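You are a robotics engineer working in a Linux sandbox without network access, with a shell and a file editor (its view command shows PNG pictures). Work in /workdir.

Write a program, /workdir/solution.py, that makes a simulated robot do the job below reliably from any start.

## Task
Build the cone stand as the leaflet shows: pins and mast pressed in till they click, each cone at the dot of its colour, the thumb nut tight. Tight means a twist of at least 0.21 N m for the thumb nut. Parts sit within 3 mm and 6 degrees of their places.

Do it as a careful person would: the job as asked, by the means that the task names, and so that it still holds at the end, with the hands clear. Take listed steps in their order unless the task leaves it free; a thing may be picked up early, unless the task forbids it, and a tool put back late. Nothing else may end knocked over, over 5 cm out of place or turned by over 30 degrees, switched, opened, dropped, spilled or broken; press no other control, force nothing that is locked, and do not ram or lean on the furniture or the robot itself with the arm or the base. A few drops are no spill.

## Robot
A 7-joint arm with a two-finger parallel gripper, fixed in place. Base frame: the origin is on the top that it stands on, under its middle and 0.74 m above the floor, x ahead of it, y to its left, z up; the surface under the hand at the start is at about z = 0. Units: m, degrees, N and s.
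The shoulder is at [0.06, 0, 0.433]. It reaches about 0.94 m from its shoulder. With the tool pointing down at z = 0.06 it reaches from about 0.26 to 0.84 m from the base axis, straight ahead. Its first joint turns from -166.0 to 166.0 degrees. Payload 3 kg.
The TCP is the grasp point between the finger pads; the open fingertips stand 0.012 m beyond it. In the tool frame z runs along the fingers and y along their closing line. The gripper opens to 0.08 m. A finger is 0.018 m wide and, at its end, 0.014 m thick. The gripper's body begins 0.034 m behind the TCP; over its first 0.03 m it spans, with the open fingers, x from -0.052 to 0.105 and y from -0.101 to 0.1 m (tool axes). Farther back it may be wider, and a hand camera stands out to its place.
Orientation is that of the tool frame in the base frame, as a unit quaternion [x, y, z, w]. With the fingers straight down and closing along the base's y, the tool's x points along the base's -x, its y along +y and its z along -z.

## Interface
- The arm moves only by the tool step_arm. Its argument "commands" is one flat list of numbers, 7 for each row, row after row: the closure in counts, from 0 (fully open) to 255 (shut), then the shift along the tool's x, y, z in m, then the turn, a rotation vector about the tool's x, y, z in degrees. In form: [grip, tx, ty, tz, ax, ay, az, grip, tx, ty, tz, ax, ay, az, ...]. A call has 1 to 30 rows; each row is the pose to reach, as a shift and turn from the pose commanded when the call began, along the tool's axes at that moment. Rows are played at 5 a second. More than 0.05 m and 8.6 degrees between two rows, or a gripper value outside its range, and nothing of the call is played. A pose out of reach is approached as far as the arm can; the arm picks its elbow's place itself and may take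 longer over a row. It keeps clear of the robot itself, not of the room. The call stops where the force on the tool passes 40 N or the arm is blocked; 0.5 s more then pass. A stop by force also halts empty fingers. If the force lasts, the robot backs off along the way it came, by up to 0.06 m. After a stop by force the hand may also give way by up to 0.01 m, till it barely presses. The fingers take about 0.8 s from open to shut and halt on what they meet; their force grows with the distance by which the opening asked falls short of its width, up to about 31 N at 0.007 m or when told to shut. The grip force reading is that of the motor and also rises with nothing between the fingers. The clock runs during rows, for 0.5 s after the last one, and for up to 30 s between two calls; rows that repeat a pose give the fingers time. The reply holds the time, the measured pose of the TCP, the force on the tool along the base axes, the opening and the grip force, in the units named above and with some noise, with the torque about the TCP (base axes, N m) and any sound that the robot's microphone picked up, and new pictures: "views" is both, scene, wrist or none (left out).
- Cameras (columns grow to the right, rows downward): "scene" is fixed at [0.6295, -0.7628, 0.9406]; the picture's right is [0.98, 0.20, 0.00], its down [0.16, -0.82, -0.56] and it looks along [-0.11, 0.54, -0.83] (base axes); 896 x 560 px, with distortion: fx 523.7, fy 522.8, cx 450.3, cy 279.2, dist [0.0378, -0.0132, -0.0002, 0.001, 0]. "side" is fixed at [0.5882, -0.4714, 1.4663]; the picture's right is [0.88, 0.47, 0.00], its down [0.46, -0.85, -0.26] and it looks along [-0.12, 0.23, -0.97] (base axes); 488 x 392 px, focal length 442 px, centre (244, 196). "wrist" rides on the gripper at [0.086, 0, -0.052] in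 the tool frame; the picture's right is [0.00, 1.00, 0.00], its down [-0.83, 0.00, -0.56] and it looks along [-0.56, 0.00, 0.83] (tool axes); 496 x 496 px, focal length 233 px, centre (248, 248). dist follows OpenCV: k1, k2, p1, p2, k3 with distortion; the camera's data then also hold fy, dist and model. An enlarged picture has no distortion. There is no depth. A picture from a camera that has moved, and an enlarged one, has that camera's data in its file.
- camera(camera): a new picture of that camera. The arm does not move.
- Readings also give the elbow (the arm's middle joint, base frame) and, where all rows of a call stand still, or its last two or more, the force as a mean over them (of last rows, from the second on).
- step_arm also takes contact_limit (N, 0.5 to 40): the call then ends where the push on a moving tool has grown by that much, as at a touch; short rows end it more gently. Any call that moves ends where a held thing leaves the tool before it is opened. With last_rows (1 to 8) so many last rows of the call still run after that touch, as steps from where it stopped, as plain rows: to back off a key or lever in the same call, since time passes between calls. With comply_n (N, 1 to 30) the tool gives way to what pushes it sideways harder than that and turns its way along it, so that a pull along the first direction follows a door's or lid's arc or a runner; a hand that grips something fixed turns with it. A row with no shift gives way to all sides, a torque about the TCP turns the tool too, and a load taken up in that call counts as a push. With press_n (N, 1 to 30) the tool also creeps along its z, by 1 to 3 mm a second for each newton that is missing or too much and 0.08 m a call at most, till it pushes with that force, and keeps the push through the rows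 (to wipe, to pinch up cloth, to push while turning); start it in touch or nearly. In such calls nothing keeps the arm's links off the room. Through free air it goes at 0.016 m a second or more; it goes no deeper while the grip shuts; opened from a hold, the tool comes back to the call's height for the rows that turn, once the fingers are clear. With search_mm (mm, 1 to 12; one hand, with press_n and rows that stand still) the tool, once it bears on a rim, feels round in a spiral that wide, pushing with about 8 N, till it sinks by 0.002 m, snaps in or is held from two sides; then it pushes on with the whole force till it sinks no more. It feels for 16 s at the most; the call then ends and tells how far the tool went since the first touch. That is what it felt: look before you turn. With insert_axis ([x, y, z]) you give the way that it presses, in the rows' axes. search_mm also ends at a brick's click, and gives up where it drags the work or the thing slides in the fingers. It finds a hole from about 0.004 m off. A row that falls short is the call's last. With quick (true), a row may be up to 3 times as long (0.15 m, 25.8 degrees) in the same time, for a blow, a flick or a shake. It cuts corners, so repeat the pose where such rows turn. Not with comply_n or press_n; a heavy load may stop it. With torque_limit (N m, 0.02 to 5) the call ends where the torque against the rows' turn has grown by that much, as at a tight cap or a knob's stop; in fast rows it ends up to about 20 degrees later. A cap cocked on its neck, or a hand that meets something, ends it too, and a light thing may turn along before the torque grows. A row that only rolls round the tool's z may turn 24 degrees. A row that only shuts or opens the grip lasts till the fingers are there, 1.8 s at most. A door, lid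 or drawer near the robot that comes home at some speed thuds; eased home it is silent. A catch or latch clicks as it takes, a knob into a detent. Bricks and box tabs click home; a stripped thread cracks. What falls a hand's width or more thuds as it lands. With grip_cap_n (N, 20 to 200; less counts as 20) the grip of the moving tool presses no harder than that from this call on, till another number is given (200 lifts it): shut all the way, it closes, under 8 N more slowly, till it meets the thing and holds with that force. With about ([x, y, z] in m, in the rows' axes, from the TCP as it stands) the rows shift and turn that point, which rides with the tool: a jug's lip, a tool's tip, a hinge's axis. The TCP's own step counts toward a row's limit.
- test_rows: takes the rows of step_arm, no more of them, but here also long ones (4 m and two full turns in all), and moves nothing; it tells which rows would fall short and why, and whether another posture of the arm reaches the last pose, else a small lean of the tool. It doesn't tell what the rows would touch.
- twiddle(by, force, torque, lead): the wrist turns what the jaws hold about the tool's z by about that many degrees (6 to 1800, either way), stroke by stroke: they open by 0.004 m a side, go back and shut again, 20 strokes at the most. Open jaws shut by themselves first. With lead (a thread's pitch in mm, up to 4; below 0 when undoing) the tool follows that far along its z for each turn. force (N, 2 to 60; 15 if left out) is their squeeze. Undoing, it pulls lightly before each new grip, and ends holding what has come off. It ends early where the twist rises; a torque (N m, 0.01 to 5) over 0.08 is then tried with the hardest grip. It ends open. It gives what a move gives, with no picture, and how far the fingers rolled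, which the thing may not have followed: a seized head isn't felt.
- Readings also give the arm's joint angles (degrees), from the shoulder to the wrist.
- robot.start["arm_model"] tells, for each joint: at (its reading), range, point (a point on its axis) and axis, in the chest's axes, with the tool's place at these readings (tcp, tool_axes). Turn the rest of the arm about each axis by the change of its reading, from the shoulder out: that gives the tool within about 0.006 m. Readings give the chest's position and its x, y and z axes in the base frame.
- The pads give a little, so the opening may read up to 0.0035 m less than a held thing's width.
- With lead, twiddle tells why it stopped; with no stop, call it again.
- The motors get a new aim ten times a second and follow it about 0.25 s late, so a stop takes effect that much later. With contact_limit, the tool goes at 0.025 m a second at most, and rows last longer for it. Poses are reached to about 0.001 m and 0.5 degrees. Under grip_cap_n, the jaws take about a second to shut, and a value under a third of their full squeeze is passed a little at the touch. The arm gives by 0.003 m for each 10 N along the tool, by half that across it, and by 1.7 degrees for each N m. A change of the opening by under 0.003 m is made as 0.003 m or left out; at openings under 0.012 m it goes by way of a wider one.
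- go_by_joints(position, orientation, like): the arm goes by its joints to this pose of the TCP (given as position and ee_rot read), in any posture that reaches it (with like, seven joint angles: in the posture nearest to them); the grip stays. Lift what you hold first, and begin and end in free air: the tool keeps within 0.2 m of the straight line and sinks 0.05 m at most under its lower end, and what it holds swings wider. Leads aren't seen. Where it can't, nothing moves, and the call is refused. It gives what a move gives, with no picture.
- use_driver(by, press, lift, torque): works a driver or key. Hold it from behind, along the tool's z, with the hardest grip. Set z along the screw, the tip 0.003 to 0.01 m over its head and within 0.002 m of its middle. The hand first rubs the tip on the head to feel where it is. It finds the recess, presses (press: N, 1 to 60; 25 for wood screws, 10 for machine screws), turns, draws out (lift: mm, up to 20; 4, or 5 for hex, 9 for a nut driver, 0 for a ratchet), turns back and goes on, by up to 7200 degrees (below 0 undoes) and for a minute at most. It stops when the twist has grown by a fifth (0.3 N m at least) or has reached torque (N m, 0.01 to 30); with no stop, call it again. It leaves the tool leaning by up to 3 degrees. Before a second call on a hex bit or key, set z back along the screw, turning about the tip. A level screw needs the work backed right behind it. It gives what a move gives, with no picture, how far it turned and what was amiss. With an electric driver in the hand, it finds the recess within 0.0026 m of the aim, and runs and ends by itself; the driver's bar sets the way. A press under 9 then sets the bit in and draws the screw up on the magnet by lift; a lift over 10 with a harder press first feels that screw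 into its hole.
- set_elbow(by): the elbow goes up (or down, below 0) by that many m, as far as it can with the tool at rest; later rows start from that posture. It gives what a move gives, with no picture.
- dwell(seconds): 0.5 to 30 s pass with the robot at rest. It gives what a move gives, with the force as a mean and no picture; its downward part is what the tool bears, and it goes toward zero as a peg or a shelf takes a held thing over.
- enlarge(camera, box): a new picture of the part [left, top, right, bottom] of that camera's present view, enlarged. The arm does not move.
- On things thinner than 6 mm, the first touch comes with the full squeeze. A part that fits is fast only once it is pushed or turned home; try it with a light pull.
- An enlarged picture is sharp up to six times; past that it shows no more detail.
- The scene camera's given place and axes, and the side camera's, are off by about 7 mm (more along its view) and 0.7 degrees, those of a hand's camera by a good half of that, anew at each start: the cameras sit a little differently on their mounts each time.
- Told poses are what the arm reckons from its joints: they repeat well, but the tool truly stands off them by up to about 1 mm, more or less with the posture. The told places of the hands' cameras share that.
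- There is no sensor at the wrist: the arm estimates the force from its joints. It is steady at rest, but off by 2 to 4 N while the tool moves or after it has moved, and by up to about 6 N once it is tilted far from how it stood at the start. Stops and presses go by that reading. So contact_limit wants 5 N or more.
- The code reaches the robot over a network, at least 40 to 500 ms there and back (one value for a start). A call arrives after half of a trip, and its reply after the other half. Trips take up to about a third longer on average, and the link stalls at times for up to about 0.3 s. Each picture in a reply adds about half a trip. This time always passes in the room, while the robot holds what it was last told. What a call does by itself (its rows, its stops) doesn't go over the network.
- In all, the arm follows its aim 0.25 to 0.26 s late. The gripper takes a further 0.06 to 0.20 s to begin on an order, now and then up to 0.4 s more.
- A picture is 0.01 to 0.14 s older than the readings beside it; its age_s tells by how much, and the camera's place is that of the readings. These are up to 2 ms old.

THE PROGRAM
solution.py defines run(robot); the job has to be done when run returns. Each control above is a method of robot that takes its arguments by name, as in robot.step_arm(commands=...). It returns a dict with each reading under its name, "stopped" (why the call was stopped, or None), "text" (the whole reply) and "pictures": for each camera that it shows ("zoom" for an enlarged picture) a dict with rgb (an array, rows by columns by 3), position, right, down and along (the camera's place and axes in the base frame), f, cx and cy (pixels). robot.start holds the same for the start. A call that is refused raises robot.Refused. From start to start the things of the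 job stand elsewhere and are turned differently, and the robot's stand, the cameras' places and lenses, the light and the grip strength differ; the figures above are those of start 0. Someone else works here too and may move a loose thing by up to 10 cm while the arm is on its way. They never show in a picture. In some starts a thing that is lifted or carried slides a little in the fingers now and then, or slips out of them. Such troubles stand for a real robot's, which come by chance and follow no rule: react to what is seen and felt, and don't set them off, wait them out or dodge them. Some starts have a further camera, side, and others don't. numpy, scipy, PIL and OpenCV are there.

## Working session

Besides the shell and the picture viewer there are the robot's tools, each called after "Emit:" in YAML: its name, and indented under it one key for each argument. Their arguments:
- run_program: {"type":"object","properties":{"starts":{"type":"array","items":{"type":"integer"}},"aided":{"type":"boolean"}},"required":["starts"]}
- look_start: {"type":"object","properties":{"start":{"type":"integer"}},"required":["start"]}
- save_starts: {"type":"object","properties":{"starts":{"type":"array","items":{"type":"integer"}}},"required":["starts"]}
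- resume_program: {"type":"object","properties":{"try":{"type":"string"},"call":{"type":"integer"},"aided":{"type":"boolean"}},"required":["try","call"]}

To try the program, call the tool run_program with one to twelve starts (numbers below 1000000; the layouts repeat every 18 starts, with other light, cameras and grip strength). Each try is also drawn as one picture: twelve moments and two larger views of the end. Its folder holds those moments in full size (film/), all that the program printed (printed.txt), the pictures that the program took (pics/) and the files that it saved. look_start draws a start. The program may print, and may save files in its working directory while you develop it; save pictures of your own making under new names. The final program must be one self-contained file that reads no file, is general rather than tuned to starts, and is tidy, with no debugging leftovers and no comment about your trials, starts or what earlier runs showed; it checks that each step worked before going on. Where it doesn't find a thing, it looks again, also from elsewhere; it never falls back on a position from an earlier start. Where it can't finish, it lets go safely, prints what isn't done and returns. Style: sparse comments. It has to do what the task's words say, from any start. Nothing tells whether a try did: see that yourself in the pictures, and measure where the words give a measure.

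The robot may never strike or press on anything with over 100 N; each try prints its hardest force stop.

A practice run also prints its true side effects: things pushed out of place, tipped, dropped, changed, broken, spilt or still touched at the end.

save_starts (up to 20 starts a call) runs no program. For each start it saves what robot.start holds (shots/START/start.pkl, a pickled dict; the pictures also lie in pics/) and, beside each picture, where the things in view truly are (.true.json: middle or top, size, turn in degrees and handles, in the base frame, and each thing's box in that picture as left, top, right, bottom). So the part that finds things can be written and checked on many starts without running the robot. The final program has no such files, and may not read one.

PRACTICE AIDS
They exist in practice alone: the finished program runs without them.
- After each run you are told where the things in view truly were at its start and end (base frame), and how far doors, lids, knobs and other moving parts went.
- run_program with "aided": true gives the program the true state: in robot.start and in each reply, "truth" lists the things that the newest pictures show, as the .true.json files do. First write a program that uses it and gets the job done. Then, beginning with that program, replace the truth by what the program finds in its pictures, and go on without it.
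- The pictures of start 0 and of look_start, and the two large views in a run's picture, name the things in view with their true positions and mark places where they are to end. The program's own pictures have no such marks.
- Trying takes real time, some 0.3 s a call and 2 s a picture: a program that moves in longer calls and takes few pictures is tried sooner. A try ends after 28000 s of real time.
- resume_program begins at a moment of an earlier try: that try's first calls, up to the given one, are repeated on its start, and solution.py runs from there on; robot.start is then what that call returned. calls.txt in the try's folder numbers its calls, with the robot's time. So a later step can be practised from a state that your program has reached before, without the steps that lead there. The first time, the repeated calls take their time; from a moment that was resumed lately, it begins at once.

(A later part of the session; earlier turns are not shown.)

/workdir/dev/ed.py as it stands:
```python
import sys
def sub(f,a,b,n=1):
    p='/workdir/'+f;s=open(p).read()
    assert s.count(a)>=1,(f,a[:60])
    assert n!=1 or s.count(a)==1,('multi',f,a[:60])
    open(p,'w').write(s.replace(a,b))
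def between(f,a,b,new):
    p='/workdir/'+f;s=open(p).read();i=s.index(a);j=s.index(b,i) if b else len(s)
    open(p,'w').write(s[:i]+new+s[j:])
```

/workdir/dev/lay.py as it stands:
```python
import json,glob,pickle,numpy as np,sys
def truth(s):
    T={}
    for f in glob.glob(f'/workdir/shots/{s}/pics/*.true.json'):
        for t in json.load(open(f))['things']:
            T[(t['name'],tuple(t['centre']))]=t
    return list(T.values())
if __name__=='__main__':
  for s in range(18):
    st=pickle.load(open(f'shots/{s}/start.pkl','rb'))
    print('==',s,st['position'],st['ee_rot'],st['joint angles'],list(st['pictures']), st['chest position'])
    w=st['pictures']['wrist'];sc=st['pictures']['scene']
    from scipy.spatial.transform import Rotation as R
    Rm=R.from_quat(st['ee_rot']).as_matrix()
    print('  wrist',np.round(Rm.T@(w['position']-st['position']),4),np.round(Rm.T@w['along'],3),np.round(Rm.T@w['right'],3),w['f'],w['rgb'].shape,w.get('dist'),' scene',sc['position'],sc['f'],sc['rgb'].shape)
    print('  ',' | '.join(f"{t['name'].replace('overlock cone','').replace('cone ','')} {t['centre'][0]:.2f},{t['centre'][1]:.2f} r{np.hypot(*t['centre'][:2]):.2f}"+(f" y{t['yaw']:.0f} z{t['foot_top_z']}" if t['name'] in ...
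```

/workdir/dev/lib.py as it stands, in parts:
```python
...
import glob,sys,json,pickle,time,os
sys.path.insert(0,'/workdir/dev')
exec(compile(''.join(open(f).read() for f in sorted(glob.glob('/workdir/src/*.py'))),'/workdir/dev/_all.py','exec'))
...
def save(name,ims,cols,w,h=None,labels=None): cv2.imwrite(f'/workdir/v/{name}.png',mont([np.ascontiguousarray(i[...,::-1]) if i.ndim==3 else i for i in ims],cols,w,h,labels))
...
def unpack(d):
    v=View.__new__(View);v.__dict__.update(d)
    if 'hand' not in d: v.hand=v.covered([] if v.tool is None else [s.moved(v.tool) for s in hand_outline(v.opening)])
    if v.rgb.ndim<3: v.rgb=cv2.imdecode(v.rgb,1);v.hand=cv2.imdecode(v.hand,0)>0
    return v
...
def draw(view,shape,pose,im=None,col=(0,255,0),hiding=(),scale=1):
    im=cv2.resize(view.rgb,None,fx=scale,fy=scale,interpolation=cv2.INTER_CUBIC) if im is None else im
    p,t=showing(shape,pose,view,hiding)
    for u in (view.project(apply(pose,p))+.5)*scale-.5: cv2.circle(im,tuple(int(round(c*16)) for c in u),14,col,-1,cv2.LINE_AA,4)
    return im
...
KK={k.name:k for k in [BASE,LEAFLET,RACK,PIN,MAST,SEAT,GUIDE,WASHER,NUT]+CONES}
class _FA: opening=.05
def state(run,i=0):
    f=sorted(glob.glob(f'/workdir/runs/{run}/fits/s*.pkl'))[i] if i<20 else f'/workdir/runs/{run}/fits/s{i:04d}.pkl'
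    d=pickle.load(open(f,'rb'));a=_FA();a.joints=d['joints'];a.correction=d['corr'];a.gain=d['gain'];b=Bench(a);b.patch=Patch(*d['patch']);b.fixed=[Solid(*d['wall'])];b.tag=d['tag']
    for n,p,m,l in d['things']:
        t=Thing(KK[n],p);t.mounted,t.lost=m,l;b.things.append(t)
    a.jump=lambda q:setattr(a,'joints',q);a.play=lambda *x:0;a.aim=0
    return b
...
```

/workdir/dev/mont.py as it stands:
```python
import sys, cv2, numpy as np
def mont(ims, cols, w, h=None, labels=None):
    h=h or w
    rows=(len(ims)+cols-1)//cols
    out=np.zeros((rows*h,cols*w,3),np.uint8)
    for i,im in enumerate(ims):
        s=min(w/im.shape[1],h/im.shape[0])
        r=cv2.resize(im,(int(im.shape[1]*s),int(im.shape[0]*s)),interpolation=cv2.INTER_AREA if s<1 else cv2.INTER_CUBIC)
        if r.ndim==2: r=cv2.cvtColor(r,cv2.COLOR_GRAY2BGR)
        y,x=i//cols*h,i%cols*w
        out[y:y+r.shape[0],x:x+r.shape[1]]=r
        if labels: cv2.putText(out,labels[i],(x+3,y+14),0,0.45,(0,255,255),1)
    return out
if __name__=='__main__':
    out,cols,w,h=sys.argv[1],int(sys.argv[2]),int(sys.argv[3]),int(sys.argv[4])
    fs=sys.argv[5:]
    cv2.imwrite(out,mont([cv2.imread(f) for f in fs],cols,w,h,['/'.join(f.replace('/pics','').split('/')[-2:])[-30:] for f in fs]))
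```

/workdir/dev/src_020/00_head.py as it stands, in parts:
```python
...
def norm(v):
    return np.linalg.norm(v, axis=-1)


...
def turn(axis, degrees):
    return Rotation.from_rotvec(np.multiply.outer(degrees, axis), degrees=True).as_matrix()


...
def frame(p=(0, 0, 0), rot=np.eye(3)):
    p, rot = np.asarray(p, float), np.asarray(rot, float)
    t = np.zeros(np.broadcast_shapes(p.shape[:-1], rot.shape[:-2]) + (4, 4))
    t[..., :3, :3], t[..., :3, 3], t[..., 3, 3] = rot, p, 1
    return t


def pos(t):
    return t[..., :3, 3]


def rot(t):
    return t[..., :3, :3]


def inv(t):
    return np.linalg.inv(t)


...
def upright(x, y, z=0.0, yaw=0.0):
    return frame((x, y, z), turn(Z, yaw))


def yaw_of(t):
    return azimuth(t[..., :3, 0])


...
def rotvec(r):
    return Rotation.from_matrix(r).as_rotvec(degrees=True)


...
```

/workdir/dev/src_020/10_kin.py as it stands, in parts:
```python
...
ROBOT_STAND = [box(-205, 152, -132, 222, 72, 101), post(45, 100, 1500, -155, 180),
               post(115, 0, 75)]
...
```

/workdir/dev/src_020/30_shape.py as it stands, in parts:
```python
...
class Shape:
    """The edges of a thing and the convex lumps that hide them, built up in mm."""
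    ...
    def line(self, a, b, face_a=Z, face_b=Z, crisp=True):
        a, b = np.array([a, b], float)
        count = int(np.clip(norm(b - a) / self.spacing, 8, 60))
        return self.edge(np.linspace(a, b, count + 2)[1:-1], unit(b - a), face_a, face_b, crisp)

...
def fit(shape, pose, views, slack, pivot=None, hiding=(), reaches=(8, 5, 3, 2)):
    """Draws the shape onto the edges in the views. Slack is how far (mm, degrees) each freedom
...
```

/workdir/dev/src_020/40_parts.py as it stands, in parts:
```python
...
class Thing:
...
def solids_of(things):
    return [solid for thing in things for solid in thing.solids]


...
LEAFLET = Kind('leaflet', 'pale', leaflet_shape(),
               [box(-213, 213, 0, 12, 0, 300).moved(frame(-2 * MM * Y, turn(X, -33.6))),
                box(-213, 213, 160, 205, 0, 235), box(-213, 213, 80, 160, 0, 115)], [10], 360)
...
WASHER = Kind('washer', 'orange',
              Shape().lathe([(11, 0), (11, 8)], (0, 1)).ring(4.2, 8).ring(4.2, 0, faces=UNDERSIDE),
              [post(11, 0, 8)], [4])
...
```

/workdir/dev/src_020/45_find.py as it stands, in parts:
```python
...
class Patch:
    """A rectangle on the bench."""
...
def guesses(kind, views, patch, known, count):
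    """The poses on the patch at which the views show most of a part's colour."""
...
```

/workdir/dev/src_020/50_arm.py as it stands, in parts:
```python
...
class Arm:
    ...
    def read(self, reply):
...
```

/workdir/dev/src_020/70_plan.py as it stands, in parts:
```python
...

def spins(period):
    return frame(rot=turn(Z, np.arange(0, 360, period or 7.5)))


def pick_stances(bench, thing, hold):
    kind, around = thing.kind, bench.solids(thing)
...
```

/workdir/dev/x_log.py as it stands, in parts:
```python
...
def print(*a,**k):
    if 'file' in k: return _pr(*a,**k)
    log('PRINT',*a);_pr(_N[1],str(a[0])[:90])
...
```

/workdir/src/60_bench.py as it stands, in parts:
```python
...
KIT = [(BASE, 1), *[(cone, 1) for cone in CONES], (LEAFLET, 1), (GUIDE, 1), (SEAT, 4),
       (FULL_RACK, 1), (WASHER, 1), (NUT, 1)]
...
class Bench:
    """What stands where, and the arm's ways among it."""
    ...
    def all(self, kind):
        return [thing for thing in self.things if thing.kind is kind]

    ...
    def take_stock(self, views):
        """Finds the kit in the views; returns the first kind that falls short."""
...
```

```bash
cd /workdir && cat > /tmp/e.py <<'E'
import sys; sys.path.insert(0,'/workdir/dev')
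from ed import *
sub('src/00_head.py','def yaw_of(t):','''def spins(period):
    return frame(rot=turn(Z, np.arange(0, 360, period or 7.5)))


def yaw_of(t):''')
E
python /tmp/e.py; cat > dev/t_stock.py <<'E'
exec(open('/workdir/dev/lib.py').read())
part,parts=int(sys.argv[1]),int(sys.argv[2]); pre=sys.argv[3] if len(sys.argv)>3 else '018'
_settle=settle; LOG={}
def settle(kind,pose,views,hiding,span=8):
    r=_settle(kind,pose,views,hiding,span); LOG.setdefault(kind.name,[]).append(r); return r
for r in [r for r in sorted(os.listdir('runs')) if r[:len(pre)]>=pre][part::parts]:
    fs=sorted(glob.glob(f'/workdir/runs/{r}/fits/p*.pkl'))
    if len(fs)<4: continue
    for n in (4,8,12):
        LOG.clear(); t=time.time()
        V=[unpack(pickle.load(open(f,'rb'))) for f in fs[:n]]
        for v in V: v.pose=v.told; v.gain=np.zeros(3)
        b=Bench(_FA()); m=b.take_stock(V); out=[]
        for k,L in LOG.items():
            mine=[t_.pose for t_ in b.things if t_.kind.name[:4]==k[:4]]
            ok=[[ (s,i) for i,(p,s) in enumerate(L) if norm(pos(p)-pos(q))<.006] for q in mine]
            bad=[s for p,s in L if all(norm(pos(p)-pos(q))>=.006 for q in mine)]
            out.append('%s %.2f/%.2f#%d'%(k[:4],min([max(o)[0] for o in ok] or [0]),max(bad or [0]),max([min(i for s,i in o) for o in ok] or [-1])))
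        print(r[:3],r[9:],n,m and m.name,' '.join(o for o in out if o[:4] in('leaf','rack','wash','thum','seat')),'cones %.2f'%min(float(o[5:9]) for o in out if o[:4] in('yell','gree','red ','blue')),flush=True)
        if not m or r!='020_start821': break
E
(python dev/t_stock.py 0 2 > /tmp/s0.txt 2>&1 & python dev/t_stock.py 1 2 > /tmp/s1.txt 2>&1; wait); cat /tmp/s0.txt /tmp/s1.txt
```

```text
018 326 4 None leaf 0.69/0.43#1 seat 0.85/0.19#3 rack 0.78/0.54#0 wash 0.71/0.35#0 thum 0.80/0.00#0 cones 0.81
018 367 4 None leaf 0.68/0.49#0 seat 0.87/0.15#3 rack 0.79/0.55#0 wash 0.77/0.24#0 thum 0.93/0.00#0 cones 0.91
018 407 4 None leaf 0.55/0.30#5 seat 0.76/0.25#3 rack 0.71/0.53#0 wash 0.72/0.26#0 thum 0.85/0.00#0 cones 0.86
019 540 4 None leaf 0.65/0.36#1 seat 0.86/0.17#3 rack 0.76/0.52#0 wash 0.72/0.16#0 thum 0.89/0.00#0 cones 0.90
019 582 4 None leaf 0.74/0.42#0 seat 0.75/0.23#3 rack 0.82/0.58#0 wash 0.73/0.27#0 thum 0.86/0.00#0 cones 0.91
019 622 4 None leaf 0.72/0.35#1 seat 0.85/0.14#3 rack 0.75/0.50#0 wash 0.70/0.27#0 thum 0.69/0.00#0 cones 0.65
019 665 4 leaflet leaf 0.00/0.41#-1 cones 0.62
020 721 4 None leaf 0.73/0.45#1 seat 0.78/0.21#3 rack 0.74/0.50#0 wash 0.67/0.27#0 thum 0.84/0.00#0 cones 0.74
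020 761 4 None leaf 0.66/0.38#0 seat 0.84/0.25#3 rack 0.79/0.59#0 wash 0.75/0.35#0 thum 0.90/0.00#0 cones 0.85
020 800 4 None leaf 0.68/0.29#0 seat 0.82/0.24#3 rack 0.75/0.56#0 wash 0.79/0.20#0 thum 0.88/0.00#0 cones 0.82
020 840 4 leaflet leaf 0.00/0.46#-1 cones 0.92
020 878 4 None leaf 0.59/0.43#1 seat 0.77/0.19#3 rack 0.72/0.52#0 wash 0.68/0.29#0 thum 0.72/0.00#0 cones 0.65
018 347 4 None leaf 0.70/0.62#5 seat 0.79/0.23#3 rack 0.74/0.53#0 wash 0.72/0.26#0 thum 0.88/0.32#0 cones 0.85
018 386 4 None leaf 0.70/0.54#0 seat 0.84/0.21#3 rack 0.72/0.49#0 wash 0.73/0.25#0 thum 0.86/0.00#0 cones 0.84
018 429 4 None leaf 0.60/0.41#1 seat 0.85/0.23#3 rack 0.70/0.51#0 wash 0.70/0.27#0 thum 0.91/0.00#0 cones 0.88
019 562 4 None leaf 0.60/0.32#1 seat 0.79/0.25#3 rack 0.74/0.52#0 wash 0.62/0.00#0 thum 0.88/0.00#0 cones 0.80
019 603 4 None leaf 0.67/0.39#0 seat 0.82/0.18#3 rack 0.79/0.60#0 wash 0.74/0.00#0 thum 0.85/0.00#0 cones 0.80
019 646 4 None leaf 0.72/0.35#1 seat 0.84/0.22#3 rack 0.76/0.58#0 wash 0.78/0.26#0 thum 0.91/0.00#0 cones 0.89
019 669 4 None leaf 0.74/0.47#0 seat 0.82/0.18#3 rack 0.75/0.50#0 wash 0.73/0.27#0 thum 0.85/0.00#0 cones 0.75
020 740 4 None leaf 0.65/0.40#1 seat 0.85/0.19#3 rack 0.79/0.57#0 wash 0.75/0.00#0 thum 0.85/0.00#0 cones 0.84
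020 781 4 None leaf 0.69/0.49#0 seat 0.86/0.20#3 rack 0.79/0.57#0 wash 0.74/0.24#0 thum 0.93/0.00#0 cones 0.90
020 821 4 None leaf 0.68/0.59#7 seat 0.83/0.22#3 rack 0.82/0.57#0 wash 0.77/0.26#0 thum 0.95/0.32#0 cones 0.86
020 859 4 None leaf 0.71/0.45#1 seat 0.82/0.15#3 rack 0.79/0.61#0 wash 0.68/0.28#0 thum 0.86/0.00#0 cones 0.86
020 897 4 None leaf 0.67/0.33#1 seat 0.87/0.13#3 rack 0.79/0.54#0 wash 0.74/0.25#0 thum 0.93/0.00#0 cones 0.91
```

```bash
cd /workdir && cat > /tmp/a.py <<'E'
exec(open('/workdir/dev/lib.py').read())
ims=[]
for r in ['019_start665','020_start840','020_start821','018_start407']:
    fs=sorted(glob.glob(f'/workdir/runs/{r}/fits/p*.pkl'))
    V=[unpack(pickle.load(open(f,'rb'))) for f in fs[:4]]
    for v in V: v.pose=v.told; v.gain=np.zeros(3)
    b=Bench(_FA()); KIT[:]=KIT[:5]; b.take_stock(V)
    known=ROBOT_STAND[:1]+solids_of(b.things)
    G=guesses(LEAFLET,V,Patch(b.patch.pose,b.patch.half-.07),known,8)
    try: T=state(r,0).all(LEAFLET)[0].pose
    except Exception: T=upright(.747,.329,0,1)
    print(r,len(fs),[os.path.basename(f) for f in fs[:10]])
    print('  true fit',settle(LEAFLET,T,V,known)[1])
    print('  ',[(*np.round(pos(inv(T)@g)[:2]*1000).astype(int).tolist(),int(yaw_of(inv(T)@g))) for g in G])
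    ims+=[draw(v,LEAFLET.shape,T,hiding=known) for v in V[1:]]
save('a',ims,3,600,400)
E
python /tmp/a.py
```

```text
Traceback (most recent call last):
  File "/tmp/a.py", line 7, in <module>
    b=Bench(_FA()); KIT[:]=KIT[:5]; b.take_stock(V)
                                    ~~~~~~~~~~~~^^^
  File "/workdir/dev/_all.py", line 1457, in take_stock
    rack, = self.all(FULL_RACK)
    ^^^^^
ValueError: not enough values to unpack (expected 1, got 0)
```

View /workdir/v/a.png

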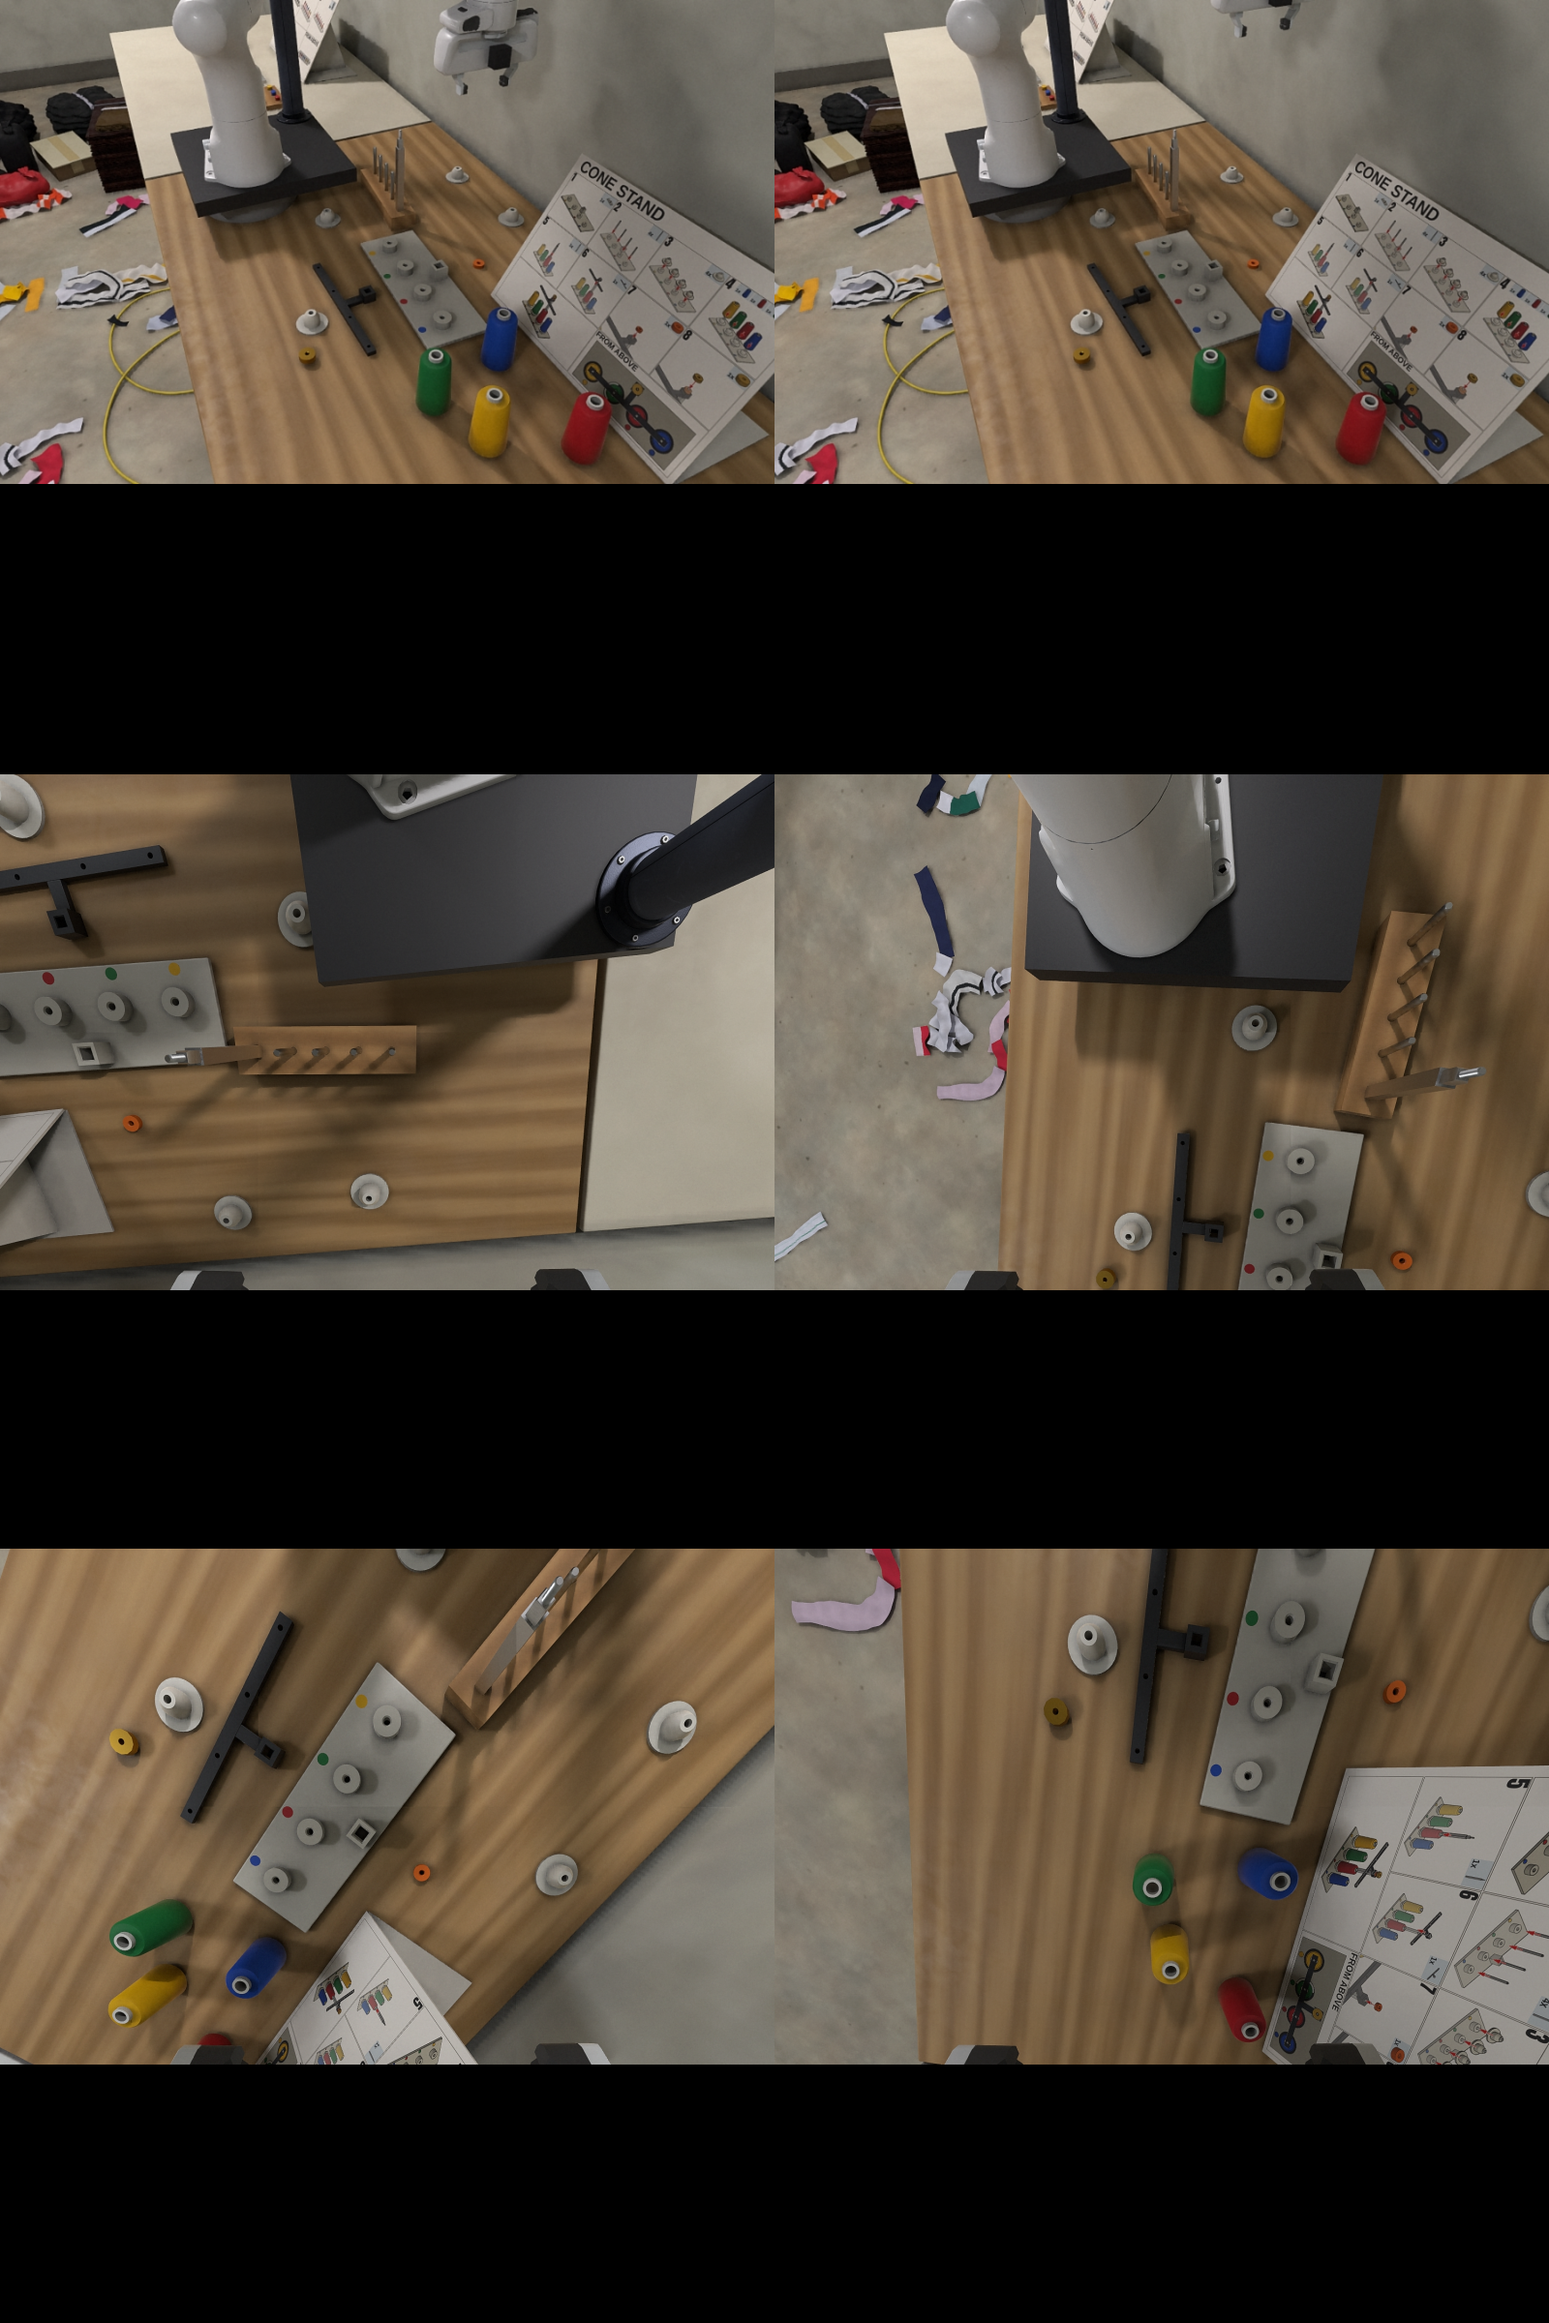

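```bash
cd /workdir && cat > dev/mk_leaf.py <<'E'
exec(open('/workdir/dev/lib.py').read())
out={}
KIT[:]=KIT[:5]+[(WASHER,99)]
_find=find
def find(kind,*a): return [] if kind is WASHER else _find(kind,*a)
for r in [r for r in sorted(os.listdir('runs')) if r[:3]>='018'][int(sys.argv[1])::2]:
    fs=sorted(glob.glob(f'/workdir/runs/{r}/fits/p*.pkl'))
    V=[unpack(pickle.load(open(f,'rb'))) for f in fs[:4]]
    for v in V: v.pose=v.told; v.gain=np.zeros(3)
    b=Bench(_FA()); b.take_stock(V)
    try: T=state(r,0).all(LEAFLET)[0].pose
    except Exception: T=upright(.747,.329,0,1)
    out[r]=dict(T=T,gain=b.arm.gain,corr=b.arm.correction,patch=(b.patch.pose,b.patch.half),things=[(t.kind.name,t.pose) for t in b.things])
pickle.dump(out,open(f'/workdir/dev/leaf{sys.argv[1]}.pkl','wb'))
E
(python dev/mk_leaf.py 0 & python dev/mk_leaf.py 1; wait)
cat >> dev/lib.py <<'E'

def leafcases():
    D={};[D.update(pickle.load(open(f'/workdir/dev/leaf{i}.pkl','rb'))) for i in (0,1)];return dict(sorted(D.items()))
def leafcase(r):
    d=leafcases()[r];V=[unpack(pickle.load(open(f,'rb'))) for f in sorted(glob.glob(f'/workdir/runs/{r}/fits/p*.pkl'))[:4]]
    for v in V: v.pose=v.told@d['corr'];v.gain=d['gain']
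    return V,Patch(*d['patch']),ROBOT_STAND[:1]+solids_of([Thing(KK[n],p) for n,p in d['things']]),d['T']
E
cat > /tmp/a.py <<'E'
exec(open('/workdir/dev/lib.py').read())
ims=[]
for r in ['019_start665','020_start840','020_start821','018_start407']:
    V,patch,known,T=leafcase(r)
    G=guesses(LEAFLET,V,Patch(patch.pose,patch.half-.07),known,8)
    print(r,'  true fit',settle(LEAFLET,T,V,known)[1])
    print('  ',[(*np.round(pos(inv(T)@g)[:2]*1000).astype(int).tolist(),int(yaw_of(inv(T)@g))) for g in G])
    ims+=[draw(v,LEAFLET.shape,T,hiding=known) for v in V[2:]]
save('a',ims,3,560,373)
E
python /tmp/a.py
```

```text
019_start665   true fit 0.4224361063577013
   [(-16, 21, -178), (-14, -4, 1), (-3, 168, 175), (-5, 144, -4), (-105, 157, -4), (-103, 177, 175), (-41, 147, -1), (-35, 171, 178)]
020_start840   true fit 0.5347418653790678
   [(0, 20, -179), (0, -4, 0), (0, 136, -179), (0, 112, 0), (32, 136, -179), (32, 112, 0), (88, 136, -179), (88, 112, 0)]
020_start821   true fit 0.6076030556642882
   [(-2, 23, 179), (-2, -1, -1), (-27, 148, -1), (-27, 167, 179), (-119, 149, -1), (-119, 169, 179), (-47, 168, -178), (118, 1, 2)]
018_start407   true fit 0.6254975731648126
   [(49, 162, 0), (1, 163, 0), (-3, 183, 179), (49, 182, 179), (-1, 23, 179), (-1, -1, 0), (81, 157, -3), (35, 22, -177)]
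```

View /workdir/v/a.png

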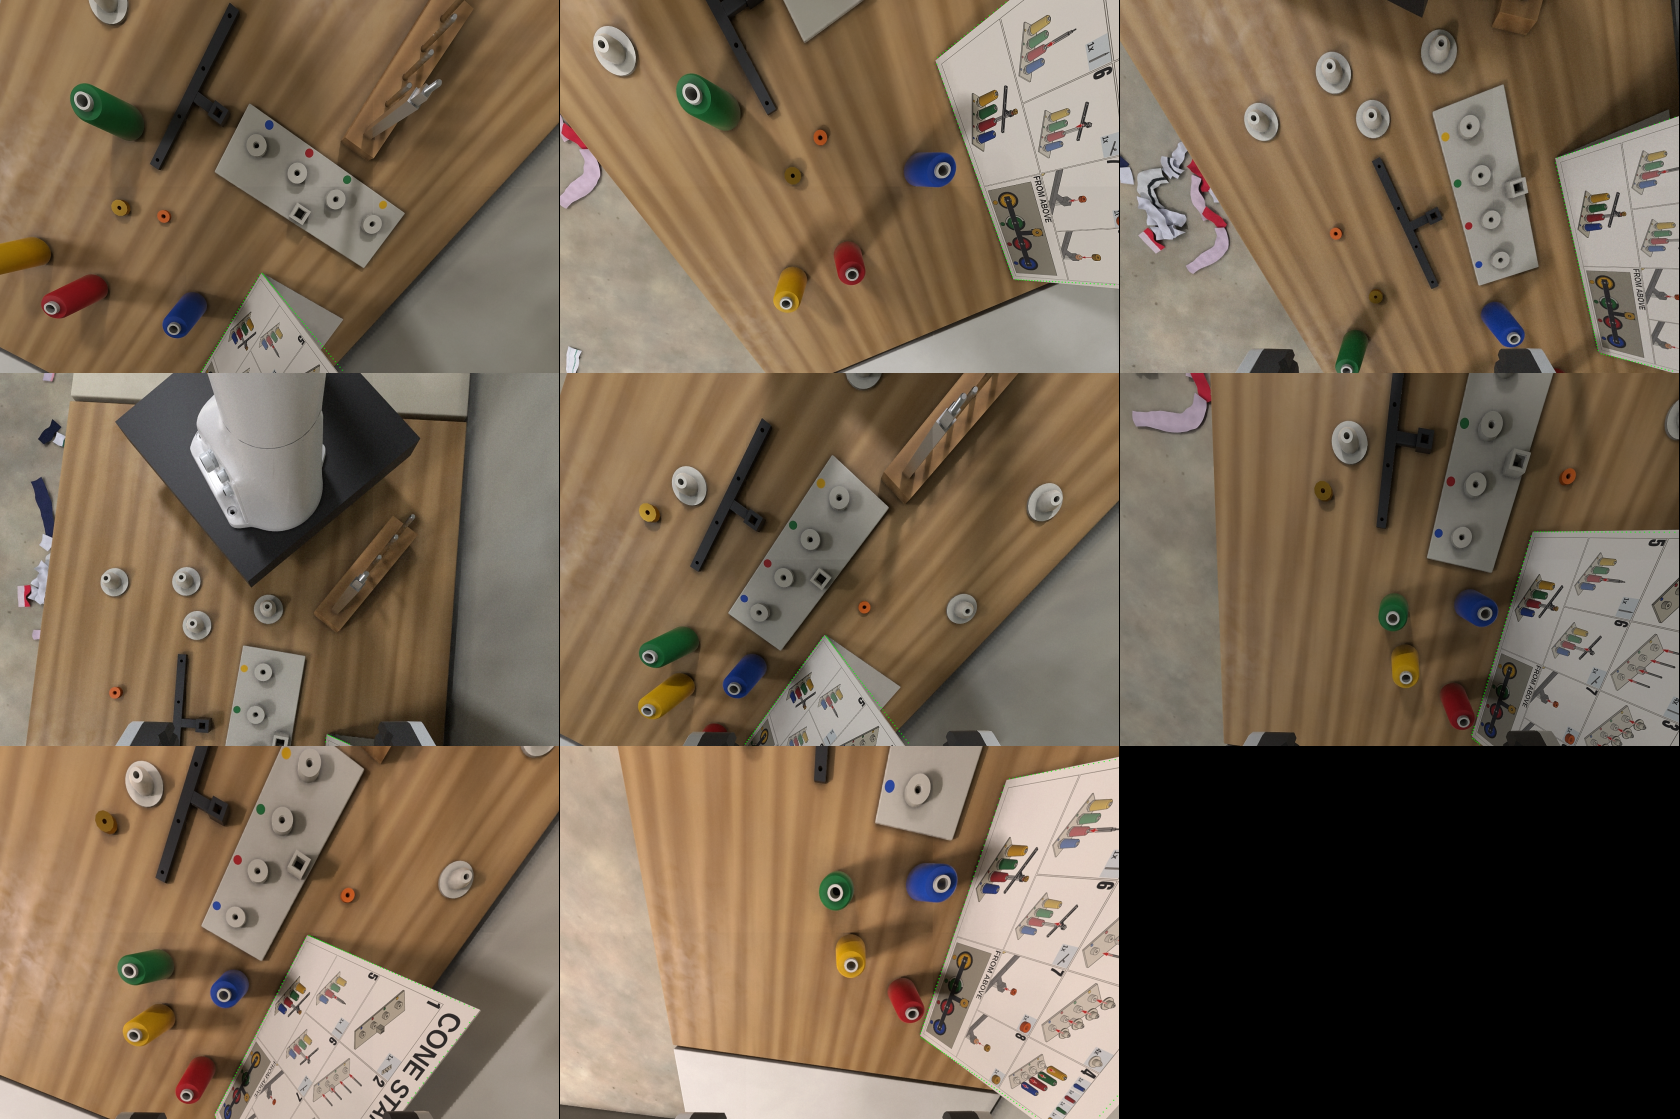

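```bash
cd /workdir && sed -n 85,223p src/30_shape.py
```

```text
def unhidden(points, eye, solids):
    clear = np.ones(len(points), bool)
    if solids and len(points):
        steps = np.linspace(0.004, min(0.4, 0.8 * norm(eye - points).min()), 60)
        rays = points[:, None] + unit(eye - points)[:, None] * steps[:, None]
        clear = gaps(rays, np.zeros(len(steps)), solids, 2 * MM) > MM
    return clear


def showing(shape, pose, view, hiding=(), margin=3):
    """The shape's edges, in its own frame, that this view can see."""
    points, tangents = shape.outline(apply(inv(pose), view.eye))
    seen = view.sees(apply(pose, points), margin)
    seen[seen] = unhidden(apply(pose, points[seen]), view.eye, hiding)
    return points[seen], tangents[seen]


def across(view, pose, points, tangents):
    pixels = view.project(apply(pose, points))
    along = unit(view.project(apply(pose, points + 1e-4 * tangents)) - pixels)
    return pixels, along[:, ::-1] * (1, -1)


def contrast(view, pixels, normals, reach):
    """How sharply the colour steps at each whole offset up to reach along the normals."""
    rgb, corner = view.window(pixels, reach + 10)
    patch, offsets = vivid(view.smoothed(rgb, 0.8)), np.arange(-reach - 4, reach + 5)[:, None]
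    strip = 0
    for side in (-2, -1, 0, 1, 2):
        at = (pixels + side * normals[:, ::-1] * (1, -1))[:, None] + offsets * normals[:, None]
        strip += cv2.remap(patch, (at - corner).astype(np.float32), None,
                           cv2.INTER_LINEAR, borderMode=cv2.BORDER_REPLICATE) / 5
    slope = strip[:, 2:] - strip[:, :-2]
    return norm(slope[:, 3:-3]), norm(slope[:, 6:] + slope[:, :-6]) / 2


def presence(sharp, broad):
    step = np.maximum(sharp - broad, 0) ** 2
    return step / (step + 0.25 ** 2)


def nearest_edges(view, pixels, normals, reaches):
    reach = int(np.ceil(reaches.max()))
    sharp, broad = contrast(view, pixels, normals, reach + 1)
    offsets = np.arange(-reach, reach + 1)
    away = abs(offsets) / reaches[:, None]
    before, here, after = sharp[:, :-2], sharp[:, 1:-1], sharp[:, 2:]
    strength = presence(sharp, broad)[:, 1:-1] * ((here >= before) & (here > after) & (away <= 1))
    at = np.arange(len(pixels)), np.argmax(strength * here ** 0.3 / (1 + 2 * away ** 2), 1)
    fine = 0.5 * (after[at] - before[at]) / np.maximum(2 * here[at] - before[at] - after[at], 1e-6)
    return offsets[at[1]] + np.clip(fine, -0.5, 0.5), strength[at]


def agreement(shape, poses, view, hiding=(), tolerance=1.0, samples=160):
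    """For poses that lie near each other, the share of the shape's edges that the view shows."""
    middle = poses[len(poses) // 2]
    points, tangents = showing(shape, middle, view, hiding)
    if len(points) < 12:
        return np.zeros(len(poses))
    pick = np.linspace(0, len(points) - 1, min(samples, len(points))).astype(int)
    points, tangents = points[pick], tangents[pick]
    pixels = view.project(points @ np.swapaxes(rot(poses), 1, 2) + pos(poses)[:, None])
    rgb, corner = view.window(pixels, 8 + tolerance)
    products = crispness(view.smoothed(rgb))
    bins = np.rint(azimuth(across(view, middle, points, tangents)[1]) / 15).astype(int) % 12
    spread = np.ones((2 * int(tolerance) + 1,) * 2, np.uint8)
    total = np.zeros(len(poses))
    for k in np.unique(bins):
        response = cv2.dilate(edginess(products, np.radians(15 * k)), spread)
        total += lookup(response, pixels[:, bins == k] - corner).sum(1)
    return total / len(points)


def search(shape, pose, views, ranges, pivot=None, hiding=()):
    """The best of a grid of poses; ranges gives (span, step) for each freedom that is searched."""
    pivot = frame(pos(pose)) if pivot is None else pivot
    axes = [np.arange(-round(ranges[i][0] / ranges[i][1]), round(ranges[i][0] / ranges[i][1]) + 1)
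            * ranges[i][1] if i in ranges else [0] for i in range(6)]
    poses = pivot @ twist(np.stack(np.meshgrid(*axes), -1).reshape(-1, 6)) @ inv(pivot) @ pose
    step = MM * max(ranges[i][1] for i in ranges if i < 3)
    scores = 0
    for view in views:
        tolerance = 0.4 * step * view.f / max(view.depth(pos(pose)), 0.05)
        scores += agreement(shape, poses, view, hiding, tolerance)
    return poses[scores.argmax()]


def fit(shape, pose, views, slack, pivot=None, hiding=(), reaches=(8, 5, 3, 2)):
    """Draws the shape onto the edges in the views. Slack is how far (mm, degrees) each freedom
    may plausibly be off. Returns the pose and the share of its edges that were found."""
    pivot = frame(pos(pose)) if pivot is None else pivot
    slack, first, state, score = np.array(slack, float), pose, np.zeros(6), 0.0

    def posed(v):
        return pivot @ twist(v * slack) @ inv(pivot) @ first

    for reach in reaches:
        matches = [m for m in (match(shape, pose, view, reach, hiding) for view in views) if m]
        if not matches:
            return first, 0.0
        strength = np.concatenate([m.strength for m in matches])
        nudges = 1e-2 / np.maximum(slack, 1e-2)
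        for _ in range(2):
            errors = np.array([np.concatenate([m.errors(t) for m in matches])
                               for t in posed(state + np.vstack([np.zeros(6), np.diag(nudges)]))])
            jac, step = (errors[1:] - errors[0]).T / nudges, np.zeros(6)
            for _ in range(4):
                weights = strength / (1 + ((errors[0] + jac @ step) / (0.35 * reach)) ** 2) ** 2
                weights = weights * 60 / max(strength.sum(), 30)
                step = -np.linalg.solve(jac.T @ (weights[:, None] * jac) + np.eye(6),
                                        jac.T @ (weights * errors[0]) + state)
            state = state + step
        pose = posed(state)
        score = float(np.mean(strength * np.exp(-((errors[0] + jac @ step) / 1.5) ** 4)))
    return pose, score


class Match:
    """Points of a shape's edges and the lines in a view on which they were found."""

    def __init__(self, view, points, found, normals, strength):
        self.view, self.points, self.found = view, points, found
        self.normals, self.strength = normals, strength

    def errors(self, pose):
        return np.sum((self.view.project(apply(pose, self.points)) - self.found) * self.normals, 1)


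def match(shape, pose, view, reach, hiding=()):
    points, tangents = showing(shape, pose, view, hiding)
    if len(points) < 12:
        return None
    pixels, normals = across(view, pose, points, tangents)
    depths = view.depth(apply(pose, points))
    reaches = np.maximum(np.rint(reach * depths.min() / depths), 2)
    offsets, strength = nearest_edges(view, pixels, normals, reaches)
    return Match(view, points, pixels + offsets[:, None] * normals, normals, strength)
```

```bash
cd /workdir && cat > /tmp/a.py <<'E'
exec(open('/workdir/dev/lib.py').read())
def shp(w,z0,yt,zt):
    shape, corners = Shape(), [(-w, 0, z0), (w, 0, z0), (w, yt, zt), (-w, yt, zt)]
    for a, b in zip(corners, np.roll(corners, 1, 0)): shape.line(a, b)
    return shape
part=int(sys.argv[1])
P=[(w,z0,yt,249) for w in (210,210.7,211.4,212,212.7,213.5) for z0 in (2.5,4) for yt in (163,)]+[(211.4,4,yt,249) for yt in (160,166,169,172)]
R=[]
for r in list(leafcases())[part::2]:
    V,patch,known,T=leafcase(r)
    T=settle(LEAFLET,T,V,known)[0]
    R.append([fit(shp(*p),T,V,(3,3,0,0,0,2),hiding=known,reaches=(8,5,3,2))[1] for p in P]+[fit(LEAFLET.shape,T,V,(3,3,2,1,1,2),T,hiding=known,reaches=(8,5,3,2))[1]])
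R=np.array(R)
for p,c in zip(P+['free'],R.T): print(p,'mean %.2f min %.2f'%(c.mean(),c.min()))
E
(python /tmp/a.py 0 > /tmp/s0.txt & python /tmp/a.py 1 > /tmp/s1.txt; wait); paste /tmp/s0.txt /tmp/s1.txt
```

```text
(210, 2.5, 163, 249) mean 0.59 min 0.43	(210, 2.5, 163, 249) mean 0.62 min 0.55
(210, 4, 163, 249) mean 0.63 min 0.49	(210, 4, 163, 249) mean 0.67 min 0.59
(210.7, 2.5, 163, 249) mean 0.60 min 0.43	(210.7, 2.5, 163, 249) mean 0.62 min 0.54
(210.7, 4, 163, 249) mean 0.64 min 0.51	(210.7, 4, 163, 249) mean 0.67 min 0.59
(211.4, 2.5, 163, 249) mean 0.60 min 0.45	(211.4, 2.5, 163, 249) mean 0.62 min 0.52
(211.4, 4, 163, 249) mean 0.65 min 0.51	(211.4, 4, 163, 249) mean 0.67 min 0.59
(212, 2.5, 163, 249) mean 0.60 min 0.44	(212, 2.5, 163, 249) mean 0.62 min 0.51
(212, 4, 163, 249) mean 0.64 min 0.51	(212, 4, 163, 249) mean 0.66 min 0.57
(212.7, 2.5, 163, 249) mean 0.60 min 0.42	(212.7, 2.5, 163, 249) mean 0.61 min 0.51
(212.7, 4, 163, 249) mean 0.64 min 0.49	(212.7, 4, 163, 249) mean 0.65 min 0.57
(213.5, 2.5, 163, 249) mean 0.59 min 0.41	(213.5, 2.5, 163, 249) mean 0.60 min 0.50
(213.5, 4, 163, 249) mean 0.64 min 0.50	(213.5, 4, 163, 249) mean 0.64 min 0.57
(211.4, 4, 160, 249) mean 0.67 min 0.53	(211.4, 4, 160, 249) mean 0.69 min 0.62
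(211.4, 4, 166, 249) mean 0.64 min 0.49	(211.4, 4, 166, 249) mean 0.66 min 0.59
(211.4, 4, 169, 249) mean 0.63 min 0.48	(211.4, 4, 169, 249) mean 0.66 min 0.58
(211.4, 4, 172, 249) mean 0.62 min 0.45	(211.4, 4, 172, 249) mean 0.65 min 0.57
free mean 0.80 min 0.69	free mean 0.83 min 0.72
```

```bash
cd /workdir && cat > /tmp/a.py <<'E'
exec(open('/workdir/dev/lib.py').read())
def shp(w,z0,yt,zt):
    shape, corners = Shape(), [(-w, 0, z0), (w, 0, z0), (w, yt, zt), (-w, yt, zt)]
    for a, b in zip(corners, np.roll(corners, 1, 0)): shape.line(a, b)
    return shape
part=int(sys.argv[1])
P=[(w,z0,yt,249) for w in (210.5,211.5) for z0 in (5,7,9,11) for yt in (150,155,160,165)]
R=[]
for r in list(leafcases())[part::2]:
    V,patch,known,T=leafcase(r)
    T=settle(LEAFLET,T,V,known)[0]
    F,s=fit(LEAFLET.shape,T,V,(3,3,2,1,1,2),T,hiding=known,reaches=(8,5,3,2))
    d=inv(T)@F; print(r[9:],np.round(pos(d)*1000,1),np.round(rotvec(rot(d)),1),round(s,2))
    R.append([fit(shp(*p),T,V,(3,3,0,0,0,2),hiding=known,reaches=(8,5,3,2))[1] for p in P])
R=np.array(R)
for i in np.argsort(-R.mean(0))[:6]: print(P[i],'mean %.2f min %.2f'%(R[:,i].mean(),R[:,i].min()))
E
(python /tmp/a.py 0 > /tmp/s0.txt & python /tmp/a.py 1 > /tmp/s1.txt; wait); paste /tmp/s0.txt /tmp/s1.txt
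```

```text
326 [0.1 0.  0.5] [1.5 0.6 0.1] 0.88	347 [ 0.1  0.2 -0.2] [1.9 0.6 0.4] 0.72
367 [-0.5 -0.2  1.2] [0.9 0.2 0.1] 0.78	386 [-1.7  0.4 -0.5] [1.4 0.8 0.4] 0.89
407 [ 0.4 -0.5  2.3] [ 0.  -0.4 -0.1] 0.73	429 [-1.2 -0.2  1.2] [2.  0.4 0.1] 0.89
540 [-1.2 -0.   1.1] [ 0.9  0.3 -0. ] 0.79	562 [-1.9  0.   0.3] [1.3 0.4 0.1] 0.82
582 [0.1 0.  0.4] [1.8 0.6 0.2] 0.92	603 [-3.1  0.4 -0.5] [1.5 0.9 0.3] 0.93
622 [-0.5  1.  -2.3] [0.9 0.3 0.3] 0.83	646 [-1.2 -0.1  0.5] [0.6 0.4 0.1] 0.81
665 [-4.1  1.  -1.8] [ 2.8 -0.  -0. ] 0.86	669 [-1.4 -0.1  0.4] [1.  0.4 0.2] 0.87
721 [-1.  -0.2  0.6] [0.4 0.4 0.2] 0.82	740 [-3.8  0.3 -0.4] [1.9 0.4 0.1] 0.88
761 [-2.9 -0.2  1.1] [1.5 0.1 0.1] 0.73	781 [ 0.1 -0.3  1. ] [1.3 0.  0. ] 0.76
800 [-1.  -0.   0.4] [1.  0.6 0.2] 0.85	821 [ 2.9 -0.4  1. ] [-0.2 -0.6 -0.2] 0.72
840 [-0.3 -0.4  2. ] [ 0.8  0.1 -0.2] 0.69	859 [-0.6 -0.3  1.5] [-0.1  0.3  0.1] 0.77
878 [-1.6 -0.   0.7] [0.7 0.6 0.1] 0.75	897 [-1.9 -0.1  0.9] [1.1 0.5 0.1] 0.84
(210.5, 5, 150, 249) mean 0.76 min 0.65	(210.5, 5, 150, 249) mean 0.80 min 0.71
(210.5, 7, 150, 249) mean 0.76 min 0.50	(210.5, 7, 150, 249) mean 0.80 min 0.72
(211.5, 5, 150, 249) mean 0.76 min 0.62	(211.5, 5, 150, 249) mean 0.78 min 0.71
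(211.5, 7, 150, 249) mean 0.73 min 0.56	(211.5, 7, 150, 249) mean 0.75 min 0.66
(211.5, 5, 155, 249) mean 0.71 min 0.46	(210.5, 5, 155, 249) mean 0.74 min 0.66
(210.5, 7, 155, 249) mean 0.70 min 0.45	(211.5, 5, 155, 249) mean 0.74 min 0.66
```

```bash
cd /workdir && cat > /tmp/a.py <<'E'
exec(open('/workdir/dev/lib.py').read())
def shp(w,z0,lean,L):
    yt,zt=L*np.sin(np.radians(lean)),z0+L*np.cos(np.radians(lean))
    shape, corners = Shape(), [(-w, 0, z0), (w, 0, z0), (w, yt, zt), (-w, yt, zt)]
    for a, b in zip(corners, np.roll(corners, 1, 0)): shape.line(a, b)
    return shape
part=int(sys.argv[1])
P=[(w,z0,a,297) for w in (210,211) for z0 in (3,4.5,6) for a in (29,30,31,32)]+[(210.5,4.5,a,L) for a in(30,31,32) for L in (294,300)]
R=[]
for r in list(leafcases())[part::2]:
    V,patch,known,T=leafcase(r)
    T=settle(LEAFLET,T,V,known)[0]
    R.append([fit(shp(*p),T,V,(3,3,0,0,0,2),hiding=known,reaches=(8,5,3,2))[1] for p in P])
R=np.array(R)
for i in np.argsort(-R.mean(0))[:8]: print(P[i],'mean %.2f min %.2f'%(R[:,i].mean(),R[:,i].min()))
E
(python /tmp/a.py 0 > /tmp/s0.txt & python /tmp/a.py 1 > /tmp/s1.txt; wait); paste /tmp/s0.txt /tmp/s1.txt; grep -n "spins" src/00_head.py; grep -n "unexplored" src/*.py
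```

```text
(210.5, 4.5, 30, 300) mean 0.89 min 0.67	(210.5, 4.5, 30, 294) mean 0.93 min 0.82
(210.5, 4.5, 30, 294) mean 0.88 min 0.67	(210.5, 4.5, 30, 300) mean 0.93 min 0.82
(210, 4.5, 30, 297) mean 0.85 min 0.67	(210, 6, 30, 297) mean 0.90 min 0.71
(211, 4.5, 30, 297) mean 0.83 min 0.65	(210, 4.5, 30, 297) mean 0.90 min 0.79
(211, 6, 31, 297) mean 0.82 min 0.61	(211, 4.5, 30, 297) mean 0.89 min 0.76
(210, 6, 30, 297) mean 0.82 min 0.47	(211, 6, 31, 297) mean 0.86 min 0.75
(210, 6, 31, 297) mean 0.82 min 0.62	(210, 6, 31, 297) mean 0.86 min 0.75
(211, 4.5, 31, 297) mean 0.81 min 0.66	(211, 4.5, 31, 297) mean 0.85 min 0.74
84:def spins(period):
src/60_bench.py:11:def unexplored(patch):
src/60_bench.py:101:            self.fixed = unexplored(self.patch)
```

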